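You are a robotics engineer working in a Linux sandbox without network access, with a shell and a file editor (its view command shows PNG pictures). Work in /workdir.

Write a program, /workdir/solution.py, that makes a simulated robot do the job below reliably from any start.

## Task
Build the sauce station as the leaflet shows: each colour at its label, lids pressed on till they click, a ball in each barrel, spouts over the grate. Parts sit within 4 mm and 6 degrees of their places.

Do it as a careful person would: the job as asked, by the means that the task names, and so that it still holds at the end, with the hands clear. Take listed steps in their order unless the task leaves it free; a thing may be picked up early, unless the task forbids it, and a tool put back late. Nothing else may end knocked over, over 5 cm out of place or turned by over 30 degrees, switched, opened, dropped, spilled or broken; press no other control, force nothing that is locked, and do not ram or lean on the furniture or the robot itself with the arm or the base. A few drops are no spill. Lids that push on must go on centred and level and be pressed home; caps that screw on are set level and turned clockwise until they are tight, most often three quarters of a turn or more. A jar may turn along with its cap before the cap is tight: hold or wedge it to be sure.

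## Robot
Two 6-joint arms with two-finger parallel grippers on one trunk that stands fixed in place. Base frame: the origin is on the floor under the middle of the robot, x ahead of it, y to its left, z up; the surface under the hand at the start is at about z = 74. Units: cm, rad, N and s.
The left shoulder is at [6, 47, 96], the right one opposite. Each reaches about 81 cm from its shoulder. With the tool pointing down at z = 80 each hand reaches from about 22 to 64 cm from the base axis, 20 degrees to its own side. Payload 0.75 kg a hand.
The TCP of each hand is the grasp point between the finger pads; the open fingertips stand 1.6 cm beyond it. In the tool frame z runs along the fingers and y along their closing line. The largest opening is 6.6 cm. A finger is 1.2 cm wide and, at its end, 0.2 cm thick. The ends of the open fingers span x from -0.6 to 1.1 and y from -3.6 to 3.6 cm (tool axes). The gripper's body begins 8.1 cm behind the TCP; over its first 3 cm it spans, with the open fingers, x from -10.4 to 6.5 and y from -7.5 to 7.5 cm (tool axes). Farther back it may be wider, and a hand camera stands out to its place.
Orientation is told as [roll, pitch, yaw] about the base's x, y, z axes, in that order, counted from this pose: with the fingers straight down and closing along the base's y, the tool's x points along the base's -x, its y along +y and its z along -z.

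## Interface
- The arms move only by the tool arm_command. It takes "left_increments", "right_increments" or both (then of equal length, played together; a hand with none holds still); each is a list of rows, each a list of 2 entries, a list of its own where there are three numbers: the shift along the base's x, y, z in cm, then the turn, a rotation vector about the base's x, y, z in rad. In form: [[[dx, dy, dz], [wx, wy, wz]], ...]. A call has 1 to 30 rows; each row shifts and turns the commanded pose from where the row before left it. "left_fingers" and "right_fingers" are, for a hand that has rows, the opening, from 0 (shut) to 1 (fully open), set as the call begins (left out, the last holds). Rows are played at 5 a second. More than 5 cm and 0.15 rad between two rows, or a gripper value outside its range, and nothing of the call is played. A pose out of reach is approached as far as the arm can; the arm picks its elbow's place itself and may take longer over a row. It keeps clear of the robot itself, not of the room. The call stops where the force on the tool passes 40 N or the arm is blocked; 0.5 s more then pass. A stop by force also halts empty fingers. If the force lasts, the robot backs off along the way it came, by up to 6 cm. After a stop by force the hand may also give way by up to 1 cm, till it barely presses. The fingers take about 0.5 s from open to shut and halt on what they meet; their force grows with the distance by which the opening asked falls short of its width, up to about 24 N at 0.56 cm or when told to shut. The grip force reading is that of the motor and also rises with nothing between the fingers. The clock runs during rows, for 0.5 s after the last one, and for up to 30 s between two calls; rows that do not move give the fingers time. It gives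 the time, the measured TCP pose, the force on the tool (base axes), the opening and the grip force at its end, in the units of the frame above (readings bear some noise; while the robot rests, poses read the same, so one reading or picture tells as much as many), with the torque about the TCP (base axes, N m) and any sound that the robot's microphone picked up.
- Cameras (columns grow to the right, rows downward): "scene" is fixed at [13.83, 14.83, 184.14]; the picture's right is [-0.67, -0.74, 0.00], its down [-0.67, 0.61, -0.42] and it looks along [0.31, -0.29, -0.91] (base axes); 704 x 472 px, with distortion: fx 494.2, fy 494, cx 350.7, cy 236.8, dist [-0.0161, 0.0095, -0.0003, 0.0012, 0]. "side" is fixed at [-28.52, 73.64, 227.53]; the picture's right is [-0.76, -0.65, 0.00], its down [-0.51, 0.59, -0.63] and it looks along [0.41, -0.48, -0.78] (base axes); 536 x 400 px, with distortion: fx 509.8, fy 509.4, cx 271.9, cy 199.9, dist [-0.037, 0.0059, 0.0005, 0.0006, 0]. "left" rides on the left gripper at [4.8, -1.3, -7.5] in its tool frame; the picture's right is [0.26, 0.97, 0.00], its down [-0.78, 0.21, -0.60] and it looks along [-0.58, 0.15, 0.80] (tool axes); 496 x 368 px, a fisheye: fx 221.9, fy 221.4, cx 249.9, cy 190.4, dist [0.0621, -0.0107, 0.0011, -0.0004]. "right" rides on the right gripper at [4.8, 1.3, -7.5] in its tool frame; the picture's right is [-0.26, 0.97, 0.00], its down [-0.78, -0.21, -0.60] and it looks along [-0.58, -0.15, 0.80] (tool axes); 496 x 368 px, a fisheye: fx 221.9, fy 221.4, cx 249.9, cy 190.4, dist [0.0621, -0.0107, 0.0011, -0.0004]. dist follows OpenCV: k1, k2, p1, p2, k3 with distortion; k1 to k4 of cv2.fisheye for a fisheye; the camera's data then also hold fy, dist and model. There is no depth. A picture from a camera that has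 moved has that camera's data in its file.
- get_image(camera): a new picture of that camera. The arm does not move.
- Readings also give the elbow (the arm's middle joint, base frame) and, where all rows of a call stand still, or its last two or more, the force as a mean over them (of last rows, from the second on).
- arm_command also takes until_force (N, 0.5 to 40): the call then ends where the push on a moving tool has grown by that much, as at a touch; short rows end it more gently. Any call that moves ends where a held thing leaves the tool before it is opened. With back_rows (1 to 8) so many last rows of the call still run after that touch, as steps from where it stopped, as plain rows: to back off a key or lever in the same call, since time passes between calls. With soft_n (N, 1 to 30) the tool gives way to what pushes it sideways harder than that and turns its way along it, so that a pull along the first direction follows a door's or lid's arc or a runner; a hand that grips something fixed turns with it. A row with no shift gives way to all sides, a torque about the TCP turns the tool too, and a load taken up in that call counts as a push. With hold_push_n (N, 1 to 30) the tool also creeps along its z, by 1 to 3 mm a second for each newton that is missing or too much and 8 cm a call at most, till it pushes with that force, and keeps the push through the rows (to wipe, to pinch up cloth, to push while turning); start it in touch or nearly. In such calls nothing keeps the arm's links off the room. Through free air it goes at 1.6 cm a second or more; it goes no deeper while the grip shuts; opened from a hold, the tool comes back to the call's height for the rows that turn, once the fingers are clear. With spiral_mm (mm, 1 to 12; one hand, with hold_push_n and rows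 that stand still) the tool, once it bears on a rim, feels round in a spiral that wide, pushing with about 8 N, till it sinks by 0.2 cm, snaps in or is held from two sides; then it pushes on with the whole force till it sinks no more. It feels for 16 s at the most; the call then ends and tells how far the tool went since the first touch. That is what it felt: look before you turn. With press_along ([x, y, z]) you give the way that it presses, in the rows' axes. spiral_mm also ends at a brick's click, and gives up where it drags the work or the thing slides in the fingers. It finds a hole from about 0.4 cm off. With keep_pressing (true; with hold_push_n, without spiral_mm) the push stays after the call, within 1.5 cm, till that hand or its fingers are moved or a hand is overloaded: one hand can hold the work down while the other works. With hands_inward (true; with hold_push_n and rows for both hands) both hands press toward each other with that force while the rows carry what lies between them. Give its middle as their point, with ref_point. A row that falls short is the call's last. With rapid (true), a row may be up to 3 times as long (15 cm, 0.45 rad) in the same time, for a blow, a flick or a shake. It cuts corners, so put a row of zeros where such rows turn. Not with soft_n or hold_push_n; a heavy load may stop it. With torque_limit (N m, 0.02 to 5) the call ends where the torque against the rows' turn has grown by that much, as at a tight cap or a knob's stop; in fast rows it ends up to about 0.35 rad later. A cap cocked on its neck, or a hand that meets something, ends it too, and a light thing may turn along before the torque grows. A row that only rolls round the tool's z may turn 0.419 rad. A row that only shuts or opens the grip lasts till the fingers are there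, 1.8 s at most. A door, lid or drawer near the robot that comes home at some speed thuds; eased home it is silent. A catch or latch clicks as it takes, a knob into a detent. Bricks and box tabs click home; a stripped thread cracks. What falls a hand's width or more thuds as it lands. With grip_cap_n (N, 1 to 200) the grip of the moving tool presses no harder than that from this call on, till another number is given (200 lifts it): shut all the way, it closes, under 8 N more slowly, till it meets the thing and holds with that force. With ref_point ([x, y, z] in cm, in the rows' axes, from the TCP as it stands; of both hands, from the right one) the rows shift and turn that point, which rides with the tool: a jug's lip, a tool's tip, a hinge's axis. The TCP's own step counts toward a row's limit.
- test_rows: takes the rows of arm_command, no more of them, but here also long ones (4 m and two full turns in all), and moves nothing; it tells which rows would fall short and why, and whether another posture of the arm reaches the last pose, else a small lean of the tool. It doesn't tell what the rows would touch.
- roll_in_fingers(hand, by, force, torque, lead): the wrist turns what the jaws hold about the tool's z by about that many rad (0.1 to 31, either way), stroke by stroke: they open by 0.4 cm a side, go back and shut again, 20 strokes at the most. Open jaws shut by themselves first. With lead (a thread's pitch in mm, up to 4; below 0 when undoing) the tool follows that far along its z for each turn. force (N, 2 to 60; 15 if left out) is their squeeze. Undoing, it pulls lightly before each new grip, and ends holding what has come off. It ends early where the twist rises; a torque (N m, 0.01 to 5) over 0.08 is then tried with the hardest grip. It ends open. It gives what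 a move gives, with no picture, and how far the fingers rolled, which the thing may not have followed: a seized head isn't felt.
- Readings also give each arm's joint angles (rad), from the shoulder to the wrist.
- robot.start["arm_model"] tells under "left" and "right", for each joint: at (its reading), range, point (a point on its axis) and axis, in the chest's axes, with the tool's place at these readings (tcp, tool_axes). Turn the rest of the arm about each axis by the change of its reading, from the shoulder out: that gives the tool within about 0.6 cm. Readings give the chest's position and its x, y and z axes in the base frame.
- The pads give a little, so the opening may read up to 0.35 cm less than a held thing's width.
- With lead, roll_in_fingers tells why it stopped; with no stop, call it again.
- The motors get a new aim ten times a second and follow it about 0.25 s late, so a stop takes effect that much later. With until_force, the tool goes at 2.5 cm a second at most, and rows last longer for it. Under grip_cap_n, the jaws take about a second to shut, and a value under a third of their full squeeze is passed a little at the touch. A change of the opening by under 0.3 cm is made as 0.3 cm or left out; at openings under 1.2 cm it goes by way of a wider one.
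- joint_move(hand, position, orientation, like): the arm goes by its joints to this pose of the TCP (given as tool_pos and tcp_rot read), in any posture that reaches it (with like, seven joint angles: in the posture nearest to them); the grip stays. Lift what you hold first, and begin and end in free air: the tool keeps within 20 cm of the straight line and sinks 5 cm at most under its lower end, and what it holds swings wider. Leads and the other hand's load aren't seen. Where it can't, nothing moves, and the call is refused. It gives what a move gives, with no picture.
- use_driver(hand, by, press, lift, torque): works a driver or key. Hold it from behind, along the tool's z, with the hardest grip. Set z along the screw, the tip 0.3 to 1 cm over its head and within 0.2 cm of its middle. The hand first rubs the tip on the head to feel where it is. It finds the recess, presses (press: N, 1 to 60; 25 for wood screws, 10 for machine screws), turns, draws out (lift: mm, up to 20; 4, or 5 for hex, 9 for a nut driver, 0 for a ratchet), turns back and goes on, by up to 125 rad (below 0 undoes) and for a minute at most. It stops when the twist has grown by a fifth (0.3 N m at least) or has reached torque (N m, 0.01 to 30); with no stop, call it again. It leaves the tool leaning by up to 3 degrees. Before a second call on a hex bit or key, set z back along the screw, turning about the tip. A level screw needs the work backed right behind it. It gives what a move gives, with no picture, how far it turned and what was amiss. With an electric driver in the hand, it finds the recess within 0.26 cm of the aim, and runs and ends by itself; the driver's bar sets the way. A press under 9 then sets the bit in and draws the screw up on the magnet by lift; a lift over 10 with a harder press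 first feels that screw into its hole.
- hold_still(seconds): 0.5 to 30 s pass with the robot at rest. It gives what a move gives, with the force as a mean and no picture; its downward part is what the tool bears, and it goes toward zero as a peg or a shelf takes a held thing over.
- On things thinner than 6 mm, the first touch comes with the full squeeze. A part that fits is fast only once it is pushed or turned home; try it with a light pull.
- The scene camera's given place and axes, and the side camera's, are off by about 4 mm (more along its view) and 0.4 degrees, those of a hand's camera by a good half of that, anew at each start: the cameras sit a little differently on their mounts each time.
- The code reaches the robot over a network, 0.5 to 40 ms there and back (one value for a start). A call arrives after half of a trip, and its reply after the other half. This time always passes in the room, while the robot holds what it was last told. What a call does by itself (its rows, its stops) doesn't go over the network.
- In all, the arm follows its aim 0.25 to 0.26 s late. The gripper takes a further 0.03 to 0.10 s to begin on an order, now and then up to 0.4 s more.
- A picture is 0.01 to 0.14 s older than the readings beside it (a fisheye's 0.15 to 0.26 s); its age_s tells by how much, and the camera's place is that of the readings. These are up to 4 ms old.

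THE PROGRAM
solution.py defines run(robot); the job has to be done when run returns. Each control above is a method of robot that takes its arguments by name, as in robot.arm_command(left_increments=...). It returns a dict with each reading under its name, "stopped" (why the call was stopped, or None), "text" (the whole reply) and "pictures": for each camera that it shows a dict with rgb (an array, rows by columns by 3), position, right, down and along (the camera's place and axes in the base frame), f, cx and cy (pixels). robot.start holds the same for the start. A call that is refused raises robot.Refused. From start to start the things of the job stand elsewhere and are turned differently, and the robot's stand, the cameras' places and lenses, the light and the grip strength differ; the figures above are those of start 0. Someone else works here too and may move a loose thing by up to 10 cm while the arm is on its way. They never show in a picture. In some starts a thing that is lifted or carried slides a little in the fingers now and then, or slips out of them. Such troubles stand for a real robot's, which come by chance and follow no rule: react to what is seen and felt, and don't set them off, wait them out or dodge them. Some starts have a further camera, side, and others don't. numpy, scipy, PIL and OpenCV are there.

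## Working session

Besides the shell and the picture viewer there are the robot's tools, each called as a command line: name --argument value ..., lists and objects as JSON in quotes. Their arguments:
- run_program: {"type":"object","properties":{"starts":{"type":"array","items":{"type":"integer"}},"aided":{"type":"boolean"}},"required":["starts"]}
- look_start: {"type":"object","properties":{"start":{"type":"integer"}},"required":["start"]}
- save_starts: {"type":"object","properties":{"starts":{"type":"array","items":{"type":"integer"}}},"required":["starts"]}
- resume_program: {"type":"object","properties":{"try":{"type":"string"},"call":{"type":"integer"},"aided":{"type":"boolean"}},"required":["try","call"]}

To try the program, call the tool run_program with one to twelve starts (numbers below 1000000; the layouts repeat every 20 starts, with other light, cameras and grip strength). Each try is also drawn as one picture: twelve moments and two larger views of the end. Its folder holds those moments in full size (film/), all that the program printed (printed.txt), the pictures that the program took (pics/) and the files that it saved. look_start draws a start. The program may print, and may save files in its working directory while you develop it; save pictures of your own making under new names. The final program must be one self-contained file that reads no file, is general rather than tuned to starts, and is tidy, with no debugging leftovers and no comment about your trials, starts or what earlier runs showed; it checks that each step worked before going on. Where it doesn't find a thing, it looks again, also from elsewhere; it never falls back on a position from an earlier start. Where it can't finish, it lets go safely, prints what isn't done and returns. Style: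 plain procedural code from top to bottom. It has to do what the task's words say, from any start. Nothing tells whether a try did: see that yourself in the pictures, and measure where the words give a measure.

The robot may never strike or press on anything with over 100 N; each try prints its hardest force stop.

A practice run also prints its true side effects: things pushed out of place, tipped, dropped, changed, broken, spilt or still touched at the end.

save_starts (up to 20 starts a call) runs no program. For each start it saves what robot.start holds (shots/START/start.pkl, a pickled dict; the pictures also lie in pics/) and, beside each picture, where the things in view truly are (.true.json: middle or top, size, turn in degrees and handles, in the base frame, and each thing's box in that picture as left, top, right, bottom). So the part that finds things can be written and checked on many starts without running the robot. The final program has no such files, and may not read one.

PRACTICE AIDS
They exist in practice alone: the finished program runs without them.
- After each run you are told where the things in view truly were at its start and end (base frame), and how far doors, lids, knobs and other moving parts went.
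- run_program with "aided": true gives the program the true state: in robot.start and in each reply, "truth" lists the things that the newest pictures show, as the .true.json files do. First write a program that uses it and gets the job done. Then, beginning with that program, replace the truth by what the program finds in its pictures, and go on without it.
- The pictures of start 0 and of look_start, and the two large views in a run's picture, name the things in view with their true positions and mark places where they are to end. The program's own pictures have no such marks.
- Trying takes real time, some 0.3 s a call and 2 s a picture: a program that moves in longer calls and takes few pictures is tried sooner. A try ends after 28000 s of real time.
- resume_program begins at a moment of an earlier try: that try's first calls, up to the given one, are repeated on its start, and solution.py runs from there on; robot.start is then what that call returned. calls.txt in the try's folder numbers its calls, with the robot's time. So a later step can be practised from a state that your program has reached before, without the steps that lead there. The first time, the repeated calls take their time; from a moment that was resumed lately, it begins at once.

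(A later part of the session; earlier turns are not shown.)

```bash
cd /workdir && cat src/d_vision.py src/e_motion.py
```

```text
# ---------------------------------------------------------------- seeing

def project(view, points):
    """Pixels of points that are given in the camera's frame."""
    x, y, z, k = points[..., 0], points[..., 1], points[..., 2], view["dist"]
    if view["model"] == "fisheye":
        r = np.sqrt(x * x + y * y) + 1e-9
        angle = np.arctan2(r, z)
        square = angle * angle
        scale = angle * (1 + square * (k[0] + square * (k[1] + square * (k[2] + square * k[3])))) / r
        u, v = x * scale, y * scale
    else:
        x, y = x / z, y / z
        square = x * x + y * y
        scale = 1 + square * (k[0] + square * (k[1] + square * k[4]))
        u = x * scale + 2 * k[2] * x * y + k[3] * (square + 2 * x * x)
        v = y * scale + 2 * k[3] * x * y + k[2] * (square + 2 * y * y)
    return np.stack([view["f"] * u + view["cx"], view["fy"] * v + view["cy"]], -1)


def sample(image, pixels, mode=cv2.INTER_LINEAR):
    return cv2.remap(image, np.asarray(pixels, np.float32), None, mode)


def prepare(picture, camera):
    """Adds a smoothed picture, its usable area, its noise and a map of its edges' directions."""
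    view = dict(picture, camera=camera + " camera", dist=[float(k) for k in picture["dist"]], maps={})
    image = cv2.GaussianBlur(16 * np.sqrt(picture["rgb"].astype(np.float32) + 8), (0, 0), 0.7)
    grid = np.dstack(np.meshgrid(np.arange(image.shape[1]), np.arange(image.shape[0]))).astype(np.float32)
    usable = np.zeros(image.shape[:2], np.uint8)
    usable[4:-4, 4:-4] = 1
    if view["model"] == "fisheye":
        usable[np.hypot(grid[..., 0] - view["cx"], grid[..., 1] - view["cy"]) > 1.1 * view["f"]] = 0
    gx, gy = cv2.Sobel(image, -1, 1, 0, scale=0.125), cv2.Sobel(image, -1, 0, 1, scale=0.125)
    doubled = np.dstack([(gx * gx - gy * gy).sum(2), (2 * gx * gy).sum(2)])
    strength = np.sqrt(np.hypot(doubled[..., 0], doubled[..., 1])) + 1e-6
    angle = np.arctan2(doubled[..., 1], doubled[..., 0]) / 2
    across = np.dstack([np.cos(angle), np.sin(angle)])
    crest = (strength >= sample(strength, grid + across)) & (strength > sample(strength, grid - across))
    view.update(image=image, usable=usable, noise=max(0.7, float(np.percentile(strength[usable > 0], 40))))
    view["edges"] = doubled * (crest * usable * trust(view, strength) / strength ** 2)[..., None].astype(np.float32)
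    return view


def trust(view, strength):
    excess = np.maximum(strength - 2 * view["noise"], 0)
    return excess / (excess + 3)


def outline(kind, eye):
    """Points and tangents of a shape's edges as seen from a point, all in the shape's frame."""
    edges = SHAPES[kind]["edges"]
    points, tangents, radius = edges[:, :3], edges[:, 3:6], edges[:, 6:]
    if kind == "ball":
        middle = points.mean(0)
        facing = Rotation.align_vectors([eye - middle], [(0, 0, 1)])[0].as_matrix()
        return middle + (points - middle) @ facing.T, tangents @ facing.T
    axis, sight = unit(tangents), eye - points
    sight = sight - axis * (sight * axis).sum(1, keepdims=True)
    lead = np.minimum(radius / (np.linalg.norm(sight, axis=1, keepdims=True) + 1e-9), 0.99)
    return points + radius * (lead * unit(sight) + np.sqrt(1 - lead ** 2) * np.cross(axis, unit(sight))), tangents


def behind(kind, points, eye, margin):
    """Which points a shape's solids hide from the eye, all in the shape's frame."""
    ray = eye - points
    ray[abs(ray) < 1e-9] = 1e-9
    hidden = np.zeros(len(points), bool)
    for low, high in SHAPES[kind]["boxes"]:
        a, b = (low - margin - points) / ray, (high + margin - points) / ray
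        hidden |= np.minimum(np.maximum(a, b).min(1), 1) > np.maximum(np.minimum(a, b).max(1), 0)
    for x, y, r, low, high in SHAPES[kind]["cylinders"]:
        a, b, off = (low - margin - points[:, 2]) / ray[:, 2], (high + margin - points[:, 2]) / ray[:, 2], points[:, :2] - (x, y)
        square, cross = (ray[:, :2] ** 2).sum(1), (off * ray[:, :2]).sum(1)
        root = np.sqrt(np.maximum(cross ** 2 - square * ((off ** 2).sum(1) - (r + margin) ** 2), 0))
        hidden |= (np.minimum(np.minimum(np.maximum(a, b), (root - cross) / square), 1)
                   > np.maximum(np.maximum(np.minimum(a, b), -(root + cross) / square), 0))
    for x, y, r, z in SHAPES[kind]["mouths"]:
        exits = points[:, :2] + ray[:, :2] * ((z - points[:, 2]) / ray[:, 2])[:, None]
        hidden &= (np.hypot(*(points[:, :2] - (x, y)).T) > r) | (np.hypot(*(exits - (x, y)).T) > r) | (eye[2] < z)
    return hidden


def robot_balls(hand, joints=None, width=None):
    """One arm and its gripper as balls in the base frame."""
    joints = (ARMS[hand]["joints"] if joints is None else joints) + NODES[hand + " joints"]["pose"]
    balls = hand_balls(hand, ARMS[hand]["width"] if width is None else width)
    return np.r_[np.c_[apply(forward(hand, joints)[0] @ NODES[hand]["pose"], balls[:, :3]), balls[:, 3]], arm_balls(hand, joints)]


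def things():
    return [name for name, node in NODES.items() if node["kind"] and name not in HANDS and not node["lost"]]


def unblocked(eye, points, owners, balls):
    """Which points of the base frame neither these balls nor the other things hide from an eye."""
    reach = np.linalg.norm(points - eye, axis=1, keepdims=True)
    along = (points - eye) / reach @ (balls[:, :3] - eye).T
    hit = (((balls[:, :3] - eye) ** 2).sum(1) - along ** 2 < (balls[:, 3] + 0.12) ** 2) & (along < reach) & (along > 0)
    seen = ~hit.any(1) | np.isin(owners, HANDS)
    for name in things():
        test = np.nonzero(seen & (owners != name))[0]
        into = inverse(where(name))
        seen[test] = ~behind(NODES[name]["kind"], apply(into, points[test]), apply(into, eye), -0.02)
    return seen


def in_sight(view, points, owners):
    """Which points of the base frame show in the picture."""
    camera = where(view["camera"])
    local = apply(inverse(camera), points)
    seen = local[:, 2] > 0.3 * np.linalg.norm(local, axis=1)
    if seen.any():
        seen[seen] = sample(view["usable"], project(view, local[seen])[None], cv2.INTER_NEAREST)[0] > 0
    balls = np.vstack([robot_balls(hand) for hand in HANDS])
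    balls = balls[apply(inverse(camera), balls[:, :3])[:, 2] > balls[:, 3]]
    seen[seen] = unblocked(camera[:3, 3], points[seen], owners[seen], balls)
    return seen


def own_outline(name, eye):
    """A thing's edges that it does not hide itself, from an eye in its frame: points, tangents, groups."""
    kind = NODES[name]["kind"]
    points, tangents = outline(kind, eye)
    keep = np.ones(len(points), bool) if kind in ("ball", "spring") else ~behind(kind, points, eye, -0.03)
    return points[keep], tangents[keep], SHAPES[kind]["group"][keep]


def visible_edges(view, names):
    """For each thing that shows, its visible edges in its own frame."""
    eye, frames = where(view["camera"])[:3, 3], {name: where(name) for name in names}
    found = {name: own_outline(name, apply(inverse(frames[name]), eye)) for name in names}
    owners = np.repeat(names, [len(found[name][0]) for name in names])
    seen = in_sight(view, np.vstack([apply(frames[name], found[name][0]) for name in names]), owners)
    return {name: [part[seen[owners == name]] for part in found[name]] for name in names if seen[owners == name].sum() >= 6}


def rate(view, points, tangents, frames, blur):
    """For many poses in the camera's frame: how much of these edges the picture shows, from -1 to 1."""
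    if blur not in view["maps"]:
        view["maps"][blur] = np.clip(cv2.GaussianBlur(view["edges"], (0, 0), blur) * blur * 2.5, -1, 1)
    points, tangents, scores = points.astype(np.float32), tangents.astype(np.float32), []
    for part in np.array_split(frames.astype(np.float32), 1 + len(frames) * len(points) // 40000):
        turns = part[:, :3, :3].transpose(0, 2, 1)
        places = points @ turns + part[:, None, :3, 3]
        pixels = project(view, places)
        run = project(view, places + tangents @ turns) - pixels
        du, dv, edges = run[..., 0], run[..., 1], sample(view["maps"][blur], pixels)
        length = np.sqrt(du * du + dv * dv) + 1e-6
        weight = np.minimum(length, 4)
        match = (edges[..., 0] * (dv * dv - du * du) - edges[..., 1] * 2 * du * dv) / length ** 2
        scores.append((weight * np.maximum(match, -0.2)).sum(1) / weight.sum(1))
    return np.concatenate(scores)


def best_step(view, points, tangents, frame, cov, blurs):
    """The step of a pose, drawn with this covariance, that best lays the edges on the picture's."""
    keep = RANDOM.permutation(len(points))[:260]
    values, vectors = np.linalg.eigh(cov)
    root = vectors * np.sqrt(np.maximum(values, 0))
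    draws = RANDOM.normal(size=(900, 6)) * 1.2
    draws[0] = 0
    for blur in blurs:
        scores = rate(view, points[keep], tangents[keep], frame @ nudges(draws @ root.T), blur) - 0.003 * (draws ** 2).sum(1)
        best = draws[np.argsort(-scores)[:30]]
        picks = RANDOM.integers(30, size=(2, 420))
        draws = np.r_[best, best[np.minimum(*picks)] + 0.6 * RANDOM.normal(size=(420, 30)) @ (best - best.mean(0)) / np.sqrt(30)]
    return root @ best[:4].mean(0)


def relative(view, name):
    """A thing's pose in the camera's frame, and the matrix from the filter's errors to steps of that pose."""
    (camera, camera_twist), (frame, twist) = locate(view["camera"]), locate(name)
    twist, back = twist - camera_twist, frame[:3, :3].T
    return inverse(camera) @ frame, np.r_[back @ (twist[:3] + np.cross(twist[3:].T, frame[:3, 3]).T), back @ twist[3:]]


def edge_rows(view, frame, points, tangents):
    """Pixels, normals and weights of edge points, and how a step of the pose moves them across the edge."""
    places = apply(frame, points)
    pixels = project(view, places)
    slopes = np.stack([(project(view, places + 1e-3 * axis) - pixels) * 1e3 for axis in frame[:3, :3].T], -1)
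    run = np.einsum("nij,nj->ni", slopes, tangents)
    normals = unit(run[:, ::-1] * (1, -1))
    across = np.einsum("ni,nij->nj", normals, slopes)
    return pixels, normals, np.minimum(np.linalg.norm(run, axis=1) / 4, 1), np.c_[across, np.cross(points, across)]


def edge_offsets(view, pixels, normals, sigma):
    """How far along its normal the likeliest edge lies from each pixel, and the trust in that edge."""
    offsets = np.arange(-2.5 * sigma - 1.5, 2.5 * sigma + 1.6, 0.5)
    spots = pixels[:, None] + offsets[:, None] * normals[:, None]
    left, middle, right = (sample(view["image"], spots + side * (normals[:, None, ::-1] * (1, -1))) for side in (-1.3, 0, 1.3))
    profile = (left + middle + right) / 3
    slope = np.linalg.norm(profile[:, 2:] - profile[:, :-2], axis=2)
    askew = np.linalg.norm(left - right, axis=2)[:, 2:-2] / 2.6
    before, peak, after = slope[:, :-2], slope[:, 1:-1], slope[:, 2:]
    worth = (peak >= before) * (peak > after) * trust(view, 1.3 * peak) * (askew < 0.6 * peak + 0.5)
    pick = (np.arange(len(pixels)), (worth * np.exp(-0.5 * (offsets[2:-2] / (1.5 * sigma)) ** 2)).argmax(1))
    fine = 0.25 * (before - after)[pick] / np.minimum((before - 2 * peak + after)[pick], -1e-6)
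    return offsets[2:-2][pick[1]] + np.clip(fine, -0.25, 0.25), worth[pick]


def evidence(view, frame, edges, sigma):
    """What a thing's edges tell of its pose: information matrix and vector, share found, amount in view."""
    points, tangents, groups = edges
    pixels, normals, weights, rows = edge_rows(view, frame, points, tangents)
    offsets, worth = edge_offsets(view, pixels, normals, sigma)
    found = (weights * (worth > 0.1) * (abs(offsets) < 1.1)).sum() / weights.sum()
    sure = weights * worth / (1 + (offsets / (1.5 * sigma)) ** 2) ** 2 / (0.5 ** 2 + sigma ** 2)
    both = np.c_[rows, offsets]
    gram = both.T @ (sure[:, None] * both)
    for group in np.unique(groups):
        member = groups == group
        common, bias = sure[member] @ both[member], 0.2 ** 2 + (0.02 * np.linalg.norm(rows[member, :3], axis=1).mean()) ** 2
        gram -= np.outer(common, common) / (sure[member].sum() + 1 / bias)
    return gram[:6, :6], gram[:6, 6], found, weights.sum()


def pixel_doubt(view, frame, edges, cov):
    rows = edge_rows(view, frame, *edges[:2])[3]
    return np.sqrt(((rows @ cov) * rows).sum(1).mean())


def blurs_for(doubt):
    return (6, 4, 4, 2.5, 2.5, 1.5, 1.5) if doubt > 8 else (2.5, 2.5, 1.5, 1.5) if doubt > 3.5 else (1.5, 1.5, 1)


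def observe(view, names=None):
    """Fits the things' edges and updates the filter; gives for each the share and amount of its edges found."""
    names, own = list(names or things()), NODES[view["camera"]]["parent"]
    if own and ARMS[own]["width"] > FULL_WIDTH - 0.06 and not carried(own):
        names.append(own)
    cov, total = FILTER["cov"], np.zeros(len(FILTER["cov"]))
    seen = visible_edges(view, names)
    standing = [name for name in seen if not any(rides_on(name, hand) for hand in HANDS)]

    # Coarse search: first for the camera against all that stands, then for each thing that is still in doubt.
    rough = cov
    leader = sorted(standing, key=lambda name: -len(seen[name][0]))[:1]
    for name, together in [(name, standing) for name in leader] + [(name, [n for n in seen if rides_on(n, name)]) for name in seen]:
        frame, link = relative(view, name)
        local_cov = link @ rough @ link.T
        doubt = pixel_doubt(view, frame, seen[name], local_cov)
        if doubt > 1.5:
            moves = [inverse(frame) @ relative(view, member)[0] for member in together]
            points = np.vstack([apply(move, seen[member][0]) for move, member in zip(moves, together)])
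            tangents = np.vstack([seen[member][1] @ move[:3, :3].T for move, member in zip(moves, together)])
            step = best_step(view, points, tangents, frame, local_cov, blurs_for(doubt))
            rows = edge_rows(view, frame, points, tangents)[3]
            firm = rows.T @ rows / len(rows) * 8
            gain = rough @ link.T @ np.linalg.solve(np.eye(6) + firm @ local_cov, firm)
            if together is not standing and rate(view, points, tangents, frame @ nudges(step[None]), 1.5)[0] < 0.2:
                continue
            rough, total = rough - gain @ link @ rough, total + gain @ step
            correct(gain @ step)
            if doubt > 4:
                seen.update(visible_edges(view, names))

    # Fine fit of all together; a thing whose edges are mostly missing has no say.
    report = {}
    for sigma in (2.0, 1.3, 0.9, 0.7, 0.7):
        if sigma == 0.9:
            seen = visible_edges(view, names)
        info, pull = np.zeros_like(cov), np.zeros(len(cov))
        for name, edges in seen.items():
            frame, link = relative(view, name)
            matrix, vector, found, amount = evidence(view, frame, edges, sigma)
            report[name] = (found, amount)
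            if sigma > 1 or found > 0.35:
                info, pull = info + link.T @ matrix @ link, pull + link.T @ vector
        after = np.linalg.solve(np.eye(len(cov)) + cov @ info, cov)
        step = after @ (pull + info @ total) - total
        correct(step)
        total = total + step
    FILTER["cov"] = (after + after.T) / 2
    return report


def carried(hand):
    return [name for name in things() if rides_on(name, hand)]




# ---------------------------------------------------------------- moving

# A joint rests off its aim by: a bias, a share of its load, and friction that grows with the load.
LAG_GUESS = 1e-3 * np.array([[0, 0, 2.3, 0], [3, 2.8, 7, 1.7], [1, 1.3, 3, 1.2], [0, 0, 2.3, 0], [0, 2, 2.5, 0], [0, 0, 2.3, 0]])
LAG_DOUBT = 1e-3 * np.array([[2, 0, 2, 0], [5, 1, 4, 0.6], [4, 1, 3, 0.8], [3, 8, 2, 3], [3, 5, 2, 2], [3, 8, 2, 3]])
STIFFNESS = np.array([150.0, 270.0, 300.0, 85.0, 140.0, 13.0])


class Mishap(Exception):
    """A step did not go as planned."""


def expect(condition, trouble):
    if not condition:
        raise Mishap(trouble)


def joint_torques(hand, joints, point, force):
    """What a force at a point of the hand does to each joint, in N m."""
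    _, points, axes = forward(hand, joints)
    return np.cross(axes, point - points) @ force / 100


def lag_terms(hand, joints, way):
    tool, points, axes = forward(hand, joints)
    load = np.zeros(6)
    for joint_count, weight, middle in ((2, 8, (points[1] + 2 * points[2]) / 3), (3, 7, (points[2] + points[3]) / 2),
                                        (6, 8, apply(tool, (-1, 0, -12)))):
        load[:joint_count] -= weight / 100 * np.cross(axes, middle - points)[:joint_count, 2]
    return np.c_[np.ones(6), load, -way, -way * abs(load)]


def expected_lag(hand, joints, way):
    return (lag_terms(hand, joints, way) * ARMS[hand]["lag"]).sum(1)


def learn_lag(hand, way, distance):
    arm = ARMS[hand]
    arm["lag cov"][:, 0, 0] += (3e-4 + 1e-4 * min(distance, 20)) ** 2
    terms = lag_terms(hand, arm["joints"], way)
    for j in np.nonzero(way)[0]:
        link = arm["lag cov"][j] @ terms[j]
        gain = link / (terms[j] @ link + 1.5e-3 ** 2)
        surprise = arm["joints"][j] - arm["aim"][j] - terms[j] @ arm["lag"][j]
        arm["lag"][j] += gain * np.clip(surprise, -0.015, 0.015)
        arm["lag cov"][j] -= np.outer(gain, link)


def joints_for(hand, tool):
    """The readings at which the tool truly has this pose; None where the arm cannot work."""
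    joints = backward(hand, tool @ inverse(NODES[hand]["pose"]))
    if joints is None:
        return None
    joints = joints - NODES[hand + " joints"]["pose"]
    return joints if (joints > JOINT_LOW).all() and (joints < JOINT_HIGH).all() else None


def posture(hand, tool):
    joints = joints_for(hand, tool)
    expect(joints is not None, "a pose is out of reach")
    return joints


def straight_path(hand, start, goal, step):
    """Joint angles along a straight line of the tool."""
    shift, turn = goal[:3, 3] - start[:3, 3], turn_between(start, goal)
    count = int(np.ceil(max(np.linalg.norm(shift), 30 * np.linalg.norm(turn), 1e-6) / step))
    return [posture(hand, pose(start[:3, 3] + part * shift, Rotation.from_rotvec(part * turn).as_matrix() @ start[:3, :3]))
            for part in np.arange(1, count + 1) / count]


def swing_path(start, goal, step=3.0):
    """Joint angles on a straight line of the joints, eased at both ends."""
    count = 1 + int(np.linalg.norm((goal - start) * [60, 50, 40, 25, 25, 25]) * 1.3 / step)
    parts = np.arange(1, count + 1) / count
    return [start + (goal - start) * (part - 0.8 * np.sin(2 * np.pi * part) / (2 * np.pi)) for part in parts]


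def sync(robot, hand):
    """Gives the arm a known aim where it stands, from which later rows are counted."""
    arm = ARMS[hand]
    arm["aim"] = arm["joints"] - expected_lag(hand, arm["joints"], np.zeros(6))
    tool = forward(hand, arm["aim"])[0]
    try:
        take_readings(robot.joint_move(hand=hand, position=tool[:3, 3].tolist(),
                                       orientation=Rotation.from_matrix(tool[:3, :3] @ TOOL_DOWN).as_euler("xyz").tolist(),
                                       like=np.insert(arm["aim"] * JOINT_SIGNS[hand], 2, 0).tolist()))
    except robot.Refused:
        note("sync refused")  #dev
        arm["aim"] = arm["joints"]
    renew_slack(hand, 20)


def play(robot, hand, aims, width=None, rest=2):
    """Sends the joints' aims as rows of the tool."""
    arm, rows = ARMS[hand], []
    last = forward(hand, arm["aim"])[0]
    for aim in aims:
        tool = forward(hand, aim)[0]
        shift, turn = tool[:3, 3] - last[:3, 3], turn_between(last, tool)
        count = 1 + int(max(np.linalg.norm(shift) / 4.9, np.linalg.norm(turn) / 0.145))
        rows += [[(shift / count).tolist(), (turn / count).tolist()]] * count
        last, arm["aim"] = tool, aim
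    rows += [[[0, 0, 0], [0, 0, 0]]] * rest
    fingers = {} if width is None else {hand + "_fingers": float(np.clip(width / FULL_WIDTH, 0, 1))}
    for first in range(0, len(rows), 30):
        reply = robot.arm_command(**{hand + "_increments": rows[first:first + 30]}, **fingers)
        take_readings(reply)
        if reply["stopped"]:
            for each in HANDS:
                sync(robot, each)
            raise Mishap(reply["stopped"])


def follow(robot, hand, path, width=None, free=True):
    """Leads the joints along a path, each aim set off by the lag that is expected there."""
    arm = ARMS[hand]
    before, last, way, aims = arm["joints"], arm["joints"], np.zeros(6), []
    lag = arm["joints"] - arm["aim"]
    for joints in path:
        moving = abs(joints - last) > 4e-4
        way, last = np.where(moving, np.sign(joints - last), way), np.where(moving, joints, last)
        aims.append(joints - np.where(way != 0, expected_lag(hand, joints, way), lag))
    play(robot, hand, aims, width)
    distance = 40 * np.linalg.norm(arm["joints"] - before)
    renew_slack(hand, distance)
    if free:
        steps = np.diff([before] + list(path), axis=0)
        last_run = (steps * np.cumprod((steps * way > -1e-5)[::-1], axis=0)[::-1]).sum(0)
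        learn_lag(hand, way * (abs(last_run + arm["joints"] - path[-1]) > 1e-3) * ((last_run + arm["joints"] - path[-1]) * way > 0), distance)


def glide(robot, hand, goal, step=1.5, width=None, free=True):
    follow(robot, hand, straight_path(hand, where(hand), goal, step), width, free)


def settle(robot, hand, goal, point, within, tries):
    """Repeats a short move until a point that rides with the tool is where the goal puts it."""
    for _ in range(tries):
        if np.linalg.norm((apply(goal, point) - apply(where(hand), point)) * (1, 1, 0.5)) < within:
            break
        glide(robot, hand, goal, 0.6)
```

```bash
cd /workdir && cat src/f_search.py src/g_plan.py
```

```text
# ---------------------------------------------------------------- finding things

COLOURS = {"brown": (0.2, 0.1), "yellow": (0.13, 0.3), "red": (0.5, -0.03)}
STANDING = {"station": spread(0.4, 0, 0, 2), "jar tray": spread(0.4, 0, 0, 2), "pump tray": spread(0.4, 0, 0, 2),
            "grate": spread(0.3, 0.03, 0.1, 1.5), "jar": spread(0.3, 0.03, 0.2, 0), "lid": spread(0.3, 0.03, 0.3, 0),
            "barrel": spread(0.2, 0.03, 1.5, 0), "ball": spread(0.2, 0.1, 0, 0), "spring": spread(0.2, 0.04, 1, 15),
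            "plunger": spread(0.2, 0.05, 2, 4)}
LEAST_MATCH = {"station": 0.4, "jar tray": 0.4, "pump tray": 0.35, "grate": 0.36, "jar": 0.42, "lid": 0.42,
               "barrel": 0.4, "ball": 0.36, "spring": 0.3, "plunger": 0.4}
FURNITURE = ("station", "jar tray", "pump tray")
YAW_STEPS = {"station": np.arange(0, 360, 8), "jar tray": np.arange(-120, -59, 5), "pump tray": np.arange(-120, -59, 5),
             "grate": np.arange(0, 180, 6), "plunger": np.arange(0, 360, 15), "spring": np.arange(0, 360, 90)}


def distance_to(kind, points):
    """How far points, given in a shape's frame, lie outside its solids."""
    distance = np.full(points.shape[:-1], 99.0)
    for low, high in SHAPES[kind]["boxes"]:
        out = np.maximum(low - points, points - high)
        distance = np.minimum(distance, np.linalg.norm(np.maximum(out, 0), axis=-1) + np.minimum(out.max(-1), 0))
    for x, y, r, low, high in SHAPES[kind]["cylinders"]:
        wide, tall = np.hypot(points[..., 0] - x, points[..., 1] - y) - r, np.maximum(low - points[..., 2], points[..., 2] - high)
        distance = np.minimum(distance, np.hypot(np.maximum(wide, 0), np.maximum(tall, 0)) + np.minimum(np.maximum(wide, tall), 0))
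    return distance


def middle_of(kind):
    return SHAPES[kind]["edges"][:, :3].mean(0)


def ground(places):
    """The height of the table, tray or station under each place."""
    heights = np.zeros(len(places))
    for name, low, high, height in (
            ("jar tray", (-JAR_TRAY_X, JAR_TRAY_NEAR), (JAR_TRAY_X, JAR_TRAY_FAR), TRAY_FLOOR),
            ("pump tray", (PUMP_TRAY_LEFT, PUMP_TRAY_NEAR), (PUMP_TRAY_RIGHT, PUMP_TRAY_FAR), TRAY_FLOOR),
            ("station", (-APRON_X, APRON_FRONT), (APRON_X, BLOCK_FRONT), APRON_TOP),
            ("station", (-BLOCK_X, BLOCK_FRONT), (BLOCK_X, BLOCK_BACK), BLOCK_TOP)):
        local = apply(inverse(where(name)), np.c_[places[:, :2], heights])[:, :2]
        heights[((local > low) & (local < high)).all(1)] = height
    return heights + where("table")[2, 3]


def resting_poses(name, centre, reach, step):
    """Poses in which a thing may stand round a place, clear of the other things."""
    kind = NODES[name]["kind"]
    grid = np.dstack(np.meshgrid(*[np.arange(-reach, reach + step, step)] * 2)).reshape(-1, 2)
    places = grid[np.linalg.norm(grid, axis=1) <= reach] + centre[:2]
    part = kind in GRIPS
    places = np.c_[places, ground(places) if part else np.full(len(places), where("table")[2, 3])]
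    for other in things() if part else ():
        if other != name and NODES[other]["kind"] in GRIPS and NODES[other]["sure"]:
            middles = apply(inverse(where(other)), places + (0, 0, middle_of(kind)[2]))
            places = places[distance_to(NODES[other]["kind"], middles) > 0.5]
    frames = np.repeat([flat_pose(0, 0, 0, yaw) for yaw in np.radians(YAW_STEPS.get(kind, [0]))], len(places), 0)
    frames[:, :3, 3] = np.tile(places, (len(frames) // max(len(places), 1), 1))
    return frames


def scan(view, name, frames, blur, count):
    """The most promising of many poses, at least a little apart."""
    camera = where(view["camera"])
    eyes = np.einsum("nji,nj->ni", frames[:, :3, :3], camera[:3, 3] - frames[:, :3, 3])
    _, sides = np.unique(np.round(unit(eyes) * 5) @ (1, 20, 400), return_inverse=True)
    scores = np.zeros(len(frames))
    for side in range(sides.max() + 1):
        points, tangents, _ = own_outline(name, eyes[sides == side].mean(0))
        skip = 1 + len(points) // 90
        scores[sides == side] = rate(view, points[::skip], tangents[::skip] * skip, inverse(camera) @ frames[sides == side], blur)
    scores[(frames[:, :3, 3] - camera[:3, 3]) @ camera[:3, 2] < 3] = -1
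    best = []
    while len(best) < count and scores.max() > 0.05:
        best.append(frames[scores.argmax()])
        scores[(np.linalg.norm(frames[:, :3, 3] - best[-1][:3, 3], axis=1) < 1.3)
               & (np.einsum("nij,ij->n", frames[:, :3, :3], best[-1][:3, :3]) > 2.7)] = -1
    return best


def match(view, name):
    """How well the picture shows a thing where it is believed to be; None if too little of it could show."""
    edges = visible_edges(view, [name]).get(name)
    frame = relative(view, name)[0]
    if edges is None or len(edges[0]) < min(60, 0.3 * len(own_outline(name, inverse(frame)[:3, 3])[0])):
        return None
    return float(rate(view, *edges[:2], frame[None], 1.3)[0])


def slotted(view):
    """Whether the grate's slots show; its outline alone is much like that of the empty recess."""
    along = np.arange(-11.5, 11.5, 0.1)
    points = apply(where("grate"), np.c_[along, 0 * along, np.full(len(along), GRATE_TOP)])
    seen = in_sight(view, points, np.full(len(points), "grate"))
    if seen.sum() < 60:
        return False
    grey = sample(view["image"], project(view, apply(inverse(where(view["camera"])), points[seen]))[None])[0].mean(1)
    waves = np.convolve(np.diff(grey) * np.exp(2j * np.pi * along[seen][1:]), np.ones(30) / 30, "valid")
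    note("slots", np.median(abs(waves)))  #dev
    return np.median(abs(waves)) > 1.5


def shows(view, name):
    return (match(view, name) or 0) > LEAST_MATCH[NODES[name]["kind"]] and (name != "grate" or slotted(view))


def swing(name, degrees):
    """Allows for a turn of a held part about the place where it is held."""
    node = NODES[name]
    turns = np.eye(3)[:3 if node["kind"] in YAW_STEPS else 0 if node["kind"] == "ball" else 2]
    steps = np.c_[np.cross((0, 0, GRIPS[node["kind"]][0]), turns), turns] * np.radians(degrees)
    FILTER["cov"][node["at"], node["at"]] += steps.T @ steps


def unsettle(name, share=1.0):
    """Allows that a tray, the station or a held part has been pushed."""
    if name in FURNITURE:
        loosen(name, share * spread(1.0, 0, 0, 4))
    else:
        loosen(name, share * spread(0.35, 0.45, 0, 0))
        swing(name, share * 7)


def turn_to_fit(view, name):
    """Tries every turn of a standing spring or plunger about its own axis."""
    frame, yaws = relative(view, name)[0], np.radians(np.arange(0, 360, 3))
    edges = visible_edges(view, [name]).get(name)
    if edges is None:
        return False
    points, tangents, groups = edges
    keep = groups >= (6 if NODES[name]["kind"] == "plunger" else 0)
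    if keep.sum() < 20:
        return False
    scores = rate(view, points[keep], tangents[keep], np.array([frame @ flat_pose(0, 0, 0, yaw) for yaw in yaws]), 1.5)
    if scores.max() < max(scores[[-1, 0, 1]].max() + 0.15, 0.35):
        return False
    note("turned", name, np.degrees(yaws[scores.argmax()]), scores[0], scores.max())  #dev
    put(name, NODES[name]["parent"], NODES[name]["pose"] @ flat_pose(0, 0, 0, yaws[scores.argmax()]), STANDING[NODES[name]["kind"]])
    return True


def look(robot, camera):
    """Takes a picture and fits it; a tray, the station or a held part that does not fit is sought more widely."""
    view = prepare(robot.get_image(camera=camera)["pictures"][camera], camera)
    for name in FURNITURE:
        unsettle(name, 0.02)
    before, view["report"] = snapshot(), observe(view)
    eye = where(view["camera"])[:3, 3]
    near = [name for name in FURNITURE if np.linalg.norm(apply(where(name), middle_of(name)) - eye) < 36]
    scores = {name: match(view, name) for name in near + carried("left") + carried("right")}
    astray = [name for name, score in scores.items() if score is not None and score < LEAST_MATCH[NODES[name]["kind"]]]
    if astray:
        plain = snapshot()
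        restore(before)
        for name in astray:
            unsettle(name)
        report = observe(view)
        gain = sum((match(view, name) or 0) - score for name, score in scores.items() if score is not None)
        note("astray", camera, {name: round(scores[name], 2) for name in astray}, gain)  #dev
        if gain > 0.12 and any(shows(view, name) for name in astray):
            view["report"] = report
        else:
            restore(plain)
    note_hues(view)
    return view


def search(view, name, centre, reach, least):
    """Looks for a thing round a place, and moves it there in the filter if it is found."""
    node, kind = NODES[name], NODES[name]["kind"]
    before = dict(node)
    scale = view["f"] / np.linalg.norm(where(view["camera"])[:3, 3] - centre)
    step = max(0.45, 4.0 / scale) * (1 if kind in GRIPS else 1.5)
    frames, results = resting_poses(name, centre, reach, step), []
    node.update(parent=None, lost=False)
    for frame in scan(view, name, frames, 2.5 if step * scale < 6 else 4, 10):
        node["pose"] = frame
        sigma = STANDING[kind] * [step / 0.5, step / 0.5, 1, 1, 1, 2]
        for blurs in ((2.5, 2.5, 1.5), (1.5, 1.3)):
            edges = visible_edges(view, [name]).get(name)
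            if edges:
                node["pose"] = node["pose"] @ nudges(best_step(view, *edges[:2], relative(view, name)[0], np.diag(sigma ** 2), blurs)[None])[0]
            sigma = sigma / 2
        results.append((match(view, name) or 0, node["pose"]))
    node.update(before)
    score, frame = max(results, default=(0, None), key=lambda result: (
        result[0] > least, result[0] - (0.02 if kind in GRIPS else 0.005) * np.linalg.norm(result[1][:3, 3] - centre)))
    note("search", name, view["camera"], np.array(sorted([r[0] for r in results])[::-1][:4]), None if frame is None else frame[:3, 3])  #dev
    if score > least:
        if kind == "grate" and frame[:3, 0] @ where(name)[:3, 0] < 0:
            frame = frame @ flat_pose(0, 0, 0, np.pi)
        HUES.pop(name, None)
        put(name, "table", inverse(where("table")) @ frame, STANDING[kind])
        node["sure"] = True
    return score > least


def is_loose(name):
    """Whether a thing is a part that is neither held nor built in."""
    return NODES[name]["kind"] in GRIPS and not any(rides_on(name, carrier) for carrier in HANDS + ("station",))


def review(view):
    """Checks the loose parts that a near picture should show, and looks round for those that it does not."""
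    eye, missing, changed = where(view["camera"])[:3, 3], [], []
    for name in filter(is_loose, things()):
        kind = NODES[name]["kind"]
        if np.linalg.norm(where(name)[:3, 3] - eye) < 45 and match(view, name) is not None:
            if kind in ("spring", "plunger") and turn_to_fit(view, name):
                changed.append(name)
            NODES[name]["sure"] = shows(view, name)
            if not NODES[name]["sure"]:
                note("missing", name, match(view, name))  #dev
                missing.append(name)
    changed += [name for name in missing if search(view, name, where(name)[:3, 3], 12, LEAST_MATCH[NODES[name]["kind"]] + 0.1)]
    if changed:
        view["report"].update(observe(view, sorted(set(changed))))
        note_hues(view)


def hue(view, name, points):
    """Redness and yellowness of those points of a thing that show; None if too few do."""
    points = apply(where(name), points)
    points = points[in_sight(view, points, np.full(len(points), name))]
    if len(points) < 5:
        return None
    red, green, blue = np.median(sample(view["rgb"], project(view, apply(inverse(where(view["camera"])), points))[None])[0], 0)
    return np.array([red - green, green - blue]) / (red + green + blue + 15)


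def note_hues(view):
    """Collects the colours of the jars, lids, plungers and labels that the picture shows."""
    for name, (found, _) in view["report"].items():
        kind, eye = NODES[name]["kind"], inverse(relative(view, name)[0])[:3, 3]
        spots = {}
        if kind == "jar":
            spots[name] = [(*(JAR_R * spin(2, angle) @ unit(eye * (1, 1, 0)))[:2], z) for angle in (-0.6, 0, 0.6) for z in (7, 7.7, 8.4, 9.1)]
        elif kind in ("lid", "plunger"):
            spots[name] = ring(2.05, LID_TOP, 16)[:, :3] if kind == "lid" else ring(0.9, HEAD_TOP, 12)[:, :3]
        elif kind == "station" and unit(eye)[1] < -0.25:
            spots = {f"label {i}": [((i - 1) * HOLE_PITCH + x, BLOCK_FRONT, z) for x in np.linspace(-2.6, 2.6, 6) for z in (4.1, 5.4)]
                     for i in range(3)}
        for key, points in spots.items():
            seen = hue(view, name, points) if found > 0.55 else None
            if seen is not None:
                HUES.setdefault(key, []).append(seen)


def by_colour(kind):
    """Which of three things has which colour, with allowance for the cameras' cast."""
    def misfit(names):
        off = np.array([np.median(HUES[name], 0) - hue for name, hue in zip(names, COLOURS.values()) if name in HUES])
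        return ((off - 0.7 * off.mean(0)) ** 2).sum() if len(off) else 0
    return dict(zip(COLOURS, min(permutations(f"{kind} {i}" for i in range(3)), key=misfit)))


def lay_out_kit():
    """The first guess for each part is the place that its tray has for it."""
    for i, side in enumerate((-1, 0, 1)):
        for kind, tray, x, y, lift in (
                ("ball", "jar tray", side * SEAT_PITCH, 0, 0.15), ("lid", "jar tray", side * 8.7, 8.8, 0), ("jar", "jar tray", side * 8.7, 19, 0),
                ("spring", "pump tray", 0.3 + side * 6.4, -7.5, 0), ("barrel", "pump tray", side * SOCKET_PITCH, 0, 0),
                ("plunger", "pump tray", side * SOCKET_PITCH, ROD_SOCKET_Y, 0)):
            put(f"{kind} {i}", tray, flat_pose(x, y, TRAY_FLOOR + lift), STANDING[kind], kind)
    put("grate", "pump tray", flat_pose(13.9, 3, TRAY_FLOOR, np.pi / 2), STANDING["grate"], "grate")


def find_furniture(view):
    """Finds the two trays and the station in a picture of the scene camera."""
    for name, centre, reach in (("jar tray", (38, 22), 24), ("pump tray", (45, -34), 24), ("station", (48, -4), 26)):
        put(name, "table", flat_pose(*centre), STANDING[name], name)
        NODES[name]["lost"] = True
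        if not search(view, name, np.array([*centre, TABLE_Z]), reach, 0.3):
            return False
    return True


# ---------------------------------------------------------------- planning

# Where a part is held: the height on the part, the depth along the fingers, and the part's width there.
GRIPS = {"grate": (1.3, 1.05, 2 * GRATE_Y), "jar": (8.4, 0.3, 2 * JAR_R), "lid": (1.2, 0.9, 2 * LID_R),
         "barrel": (11.4, 0.9, 2 * NECK_R), "ball": (BALL_R, 1.2, 2 * BALL_R),
         "spring": (3.6, 0.6, 2 * (COIL_R + WIRE_R)), "plunger": (8.5, 0.7, 2 * HEAD_R)}
FINGER_MIDDLE = 0.3
TILTS, AROUND = np.radians(np.arange(0, 56, 5)), np.radians(np.arange(0, 360, 10))
# The leaflet behind the pump tray and the wall beside it, in that tray's frame.
SHAPES["surroundings"] = shape([line((0, 0, 0), (0, 0, 1), 1)], [((-20, 24, 0), (25, 55, 12)), ((-20, 28, 0), (25, 55, 32)),
                                                                ((29, -15, 0), (60, 55, 99))])


def true_pose(hand, joints):
    return forward(hand, joints + NODES[hand + " joints"]["pose"])[0] @ NODES[hand]["pose"]


def loaded_balls(hand, postures, width=None):
    """For each posture the arm, the gripper and what it carries, as balls."""
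    balls = np.array([robot_balls(hand, joints, width) for joints in postures])
    for name in carried(hand):
        edges = SHAPES[NODES[name]["kind"]]["edges"][::4]
        load = [np.c_[apply(true_pose(hand, joints) @ NODES[name]["pose"], edges[:, :3]), edges[:, 6]] for joints in postures]
        balls = np.concatenate([balls, load], 1)
    return balls


def clearances(hand, postures, width=None, partner=None, loaded=True):
    """For each obstacle, how near each posture comes to it; partner holds the other arm's postures."""
    balls = loaded_balls(hand, postures, width) if loaded else np.array([robot_balls(hand, joints, width) for joints in postures])
    middles, sizes = balls[..., :3], balls[..., 3]
    gaps = {"table": (middles[..., 2] - sizes).min(1) - where("table")[2, 3] - TRAY_FLOOR}
    solids = [(name, NODES[name]["kind"], name) for name in things() if not rides_on(name, hand) and not rides_on(name, OTHER[hand])]
    for name, kind, frame in solids + [("surroundings", "surroundings", "pump tray")]:
        gaps[name] = (distance_to(kind, apply(inverse(where(frame)), middles)) - sizes).min(1)
    others = loaded_balls(OTHER[hand], partner or [ARMS[OTHER[hand]]["joints"]]).reshape(-1, 4)
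    gaps[OTHER[hand]] = np.array([(cdist(row[:, :3], others[:, :3]) - row[:, 3:] - others[:, 3]).min() for row in balls]) - 2
    return gaps


def least(gaps):
    return np.min(list(gaps.values()), 0)


def strain(joints):
    """A cost that grows as the arm nears the ends of its range."""
    room = np.minimum(joints - JOINT_LOW, JOINT_HIGH - joints)
    return 2 * (np.maximum(1 - room / (0.3, 0.2, 0.35, 0.5, 0.35, 0.5), 0) ** 2).sum() + 0.25 * joints[3] ** 2


def raised(hand, joints, height):
    """The posture with the tool higher, and drawn in where the arm would not reach."""
    tool = true_pose(hand, joints)
    inward = unit((SHOULDER[hand] - tool[:3, 3]) * (1, 1, 0))
    for back in np.linspace(0, 5, 26) ** 2:
        higher = joints_for(hand, shifted(tool, back * inward + (0, 0, height)))
        if higher is not None:
            return higher
    return joints


def rise(robot, hand, height, width=None):
    follow(robot, hand, [raised(hand, ARMS[hand]["joints"], part) for part in np.linspace(0, height, int(height) + 2)[1:]], width, False)


def route(hand, goal, width):
    """A path of the joints to a posture: up, across and down, as low as leaves room all the way."""
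    start, best = ARMS[hand]["joints"], (-np.inf, None)
    ends = least(clearances(hand, [start, goal], width))
    for up, down in sorted(product((0, 4, 8, 13, 20), repeat=2), key=sum):
        first, last = raised(hand, start, up) if up else start, raised(hand, goal, down) if down else goal
        legs = [swing_path(start, first, 2.2) if up else [], swing_path(first, last), swing_path(last, goal, 2.2) if down else []]
        path = sum(legs, [])
        places = np.array([forward(hand, joints)[0][:3, 3] for joints in path])
        aside = [np.linalg.norm((places - forward(hand, end)[0][:3, 3])[:, :2], axis=1) for end in (start, goal)]
        wanted = np.minimum(np.minimum(ends[0] + 0.3 * aside[0], ends[1] + 0.3 * aside[1]), 3) - 0.25
        spare = (least(clearances(hand, path, width)) - wanted).min()
        if spare > best[0]:
            best = (spare, path)
        if spare > 0:
            break
    if best[0] < 0: note("tight route", hand, best[0], ends, {k: round(float(v.min()), 1) for k, v in clearances(hand, best[1], width).items() if v.min() < 1})  #dev
    return best[1]


def travel(robot, hand, goal, width=None):
    widest = None if width is None else max(width, ARMS[hand]["width"])
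    follow(robot, hand, route(hand, goal, widest), width)


def home(hand):
    return joints_for(hand, pose(SHOULDER[hand] + (24, 3 * np.sign(SHOULDER[hand][1]), 10), tool_turn(0, 0.1)))


def grip_on(kind, tilt, azimuth, along=0.0):
    """The tool's pose in a part's frame."""
    height, depth, _ = GRIPS[kind]
    turn = tool_turn(azimuth, tilt)
    return pose((along, 0, height) - turn @ (FINGER_MIDDLE, 0, depth), turn)


def opening(kind, room):
    return min(GRIPS[kind][2] + 2 * room, FULL_WIDTH)


def posture_costs(hand, tools, width, lifts):
    """How awkward each tool pose is, with the way up from it; infinite where it cannot be had."""
    costs, postures, owners = np.full(len(tools), np.inf), [], []
    for index, tool in enumerate(tools):
        aside = wrap(yaw_of(tool @ pose(turn=TOOL_DOWN)) - bearing(hand, tool[:3, 3]))
        column = [joints_for(hand, shifted(tool, (0, 0, lift))) for lift in lifts] if abs(aside) < 1.9 else [None]
        if all(joints is not None for joints in column):
            costs[index] = max(map(strain, column)) + 0.6 * aside ** 2
            postures, owners = postures + column[:2], owners + [index] * 2
    if postures:
        gaps = clearances(hand, postures, width, [home(OTHER[hand])], loaded=False)
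        crowding = sum(3 * np.maximum(1.4 - gap, 0) ** 2 * (0.3 if name == "table" else 1) for name, gap in gaps.items())
        np.add.at(costs, owners, np.where(least(gaps) < 0.02, np.inf, crowding) * np.tile((1, 0.3), len(owners) // 2))
    return costs


def plan_grip(hand, name, goal, rise):
    """The grip, in the part's frame, that suits both the part's place and its goal; with its cost."""
    kind, here = NODES[name]["kind"], where(name)
    if kind == "grate":
        ways, around = np.array(list(product(TILTS - 0.35, (-2.5, -1.2, 0, 1.2, 2.5)))), (0, np.pi)
    else:
        ways, around = np.c_[TILTS, 0 * TILTS], AROUND
    grips = [grip_on(kind, tilt, azimuth, along * np.cos(azimuth)) for tilt, along in ways for azimuth in around]
    picks = posture_costs(hand, [here @ grip for grip in grips], opening(kind, 0.8), (0, 2.5, 5)).reshape(len(ways), -1)
    places = posture_costs(hand, [goal @ grip for grip in grips], opening(kind, 0.4), (0, 2.5, rise)).reshape(len(ways), -1)
    costs = picks + (places if kind == "plunger" else places.min(1, keepdims=True))
    if kind == "plunger":
        costs += np.where(abs(np.sin(AROUND)) < 0.6, np.inf, 2 * np.cos(AROUND) ** 2)
    costs += ((ways - (0.4 * (kind != "grate"), 0)) ** 2 @ (2, 0.15))[:, None]
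    return grips[costs.argmin()], costs.min()


def eye_pose(hand, target, azimuth, down, distance):
    """The tool pose from which the hand's camera looks at a point from below the fingertips."""
    turn, ray = tool_turn(azimuth, 1.08 - down), spin(2, azimuth) @ (np.cos(down), 0, -np.sin(down))
    return pose(target - distance * ray - turn @ NODES[hand + " camera"]["pose"][:3, 3], turn)


def viewpoint(hand, points, down, distance, azimuth=None, partner=None):
    """The posture that best shows these points, from about so steeply, so far and in this direction."""
    target, options = points.mean(0), []
    azimuth = bearing(hand, target) if azimuth is None else azimuth
    for aside, steeper, farther in product(np.radians(np.arange(-60, 61, 15)), (-0.17, 0, 0.17, 0.35), (0, 4, 8, 14, 22)):
        way = bearing(hand, target) + aside
        tool = eye_pose(hand, target, way, down + steeper, distance + farther)
        joints = joints_for(hand, tool)
        if joints is not None:
            options.append((strain(joints) + 1.5 * wrap(way - azimuth) ** 2 + 8 * steeper ** 2 + 0.15 * farther, joints, tool))
    if not options:
        return None
    options.sort(key=lambda option: option[0])
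    gaps = least(clearances(hand, [joints for _, joints, _ in options], FULL_WIDTH, (partner or []) + [ARMS[OTHER[hand]]["joints"]]))
    screen, best = robot_balls(OTHER[hand], partner[0] if partner else None), (np.inf, None)
    for (cost, joints, tool), gap in zip(options, gaps):
        cost += 0.5 * max(3 - gap, 0) ** 2
        if gap > 1.2 and cost < best[0]:
            cost += 6 * (~unblocked(apply(tool, NODES[hand + " camera"]["pose"][:3, 3]), points, np.full(len(points), ""), screen)).mean()
            best = min(best, (cost, joints), key=lambda pair: pair[0])
    return best[1]


def show(robot, hand, points, down, distance, azimuth=None, partner=None):
    """Takes a picture of these points from a good place; None if there is none."""
    joints = viewpoint(hand, points, down, distance, azimuth, partner)
    if joints is None:
        note("no viewpoint", hand)  #dev
        return None
    travel(robot, hand, joints, FULL_WIDTH)
    return look(robot, hand)


def overview(robot):
    """A picture of the scene camera with both hands out of the way."""
    for hand in HANDS:
        travel(robot, hand, home(hand))
    return prepare(robot.get_image(camera="scene")["pictures"]["scene"], "scene")
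```

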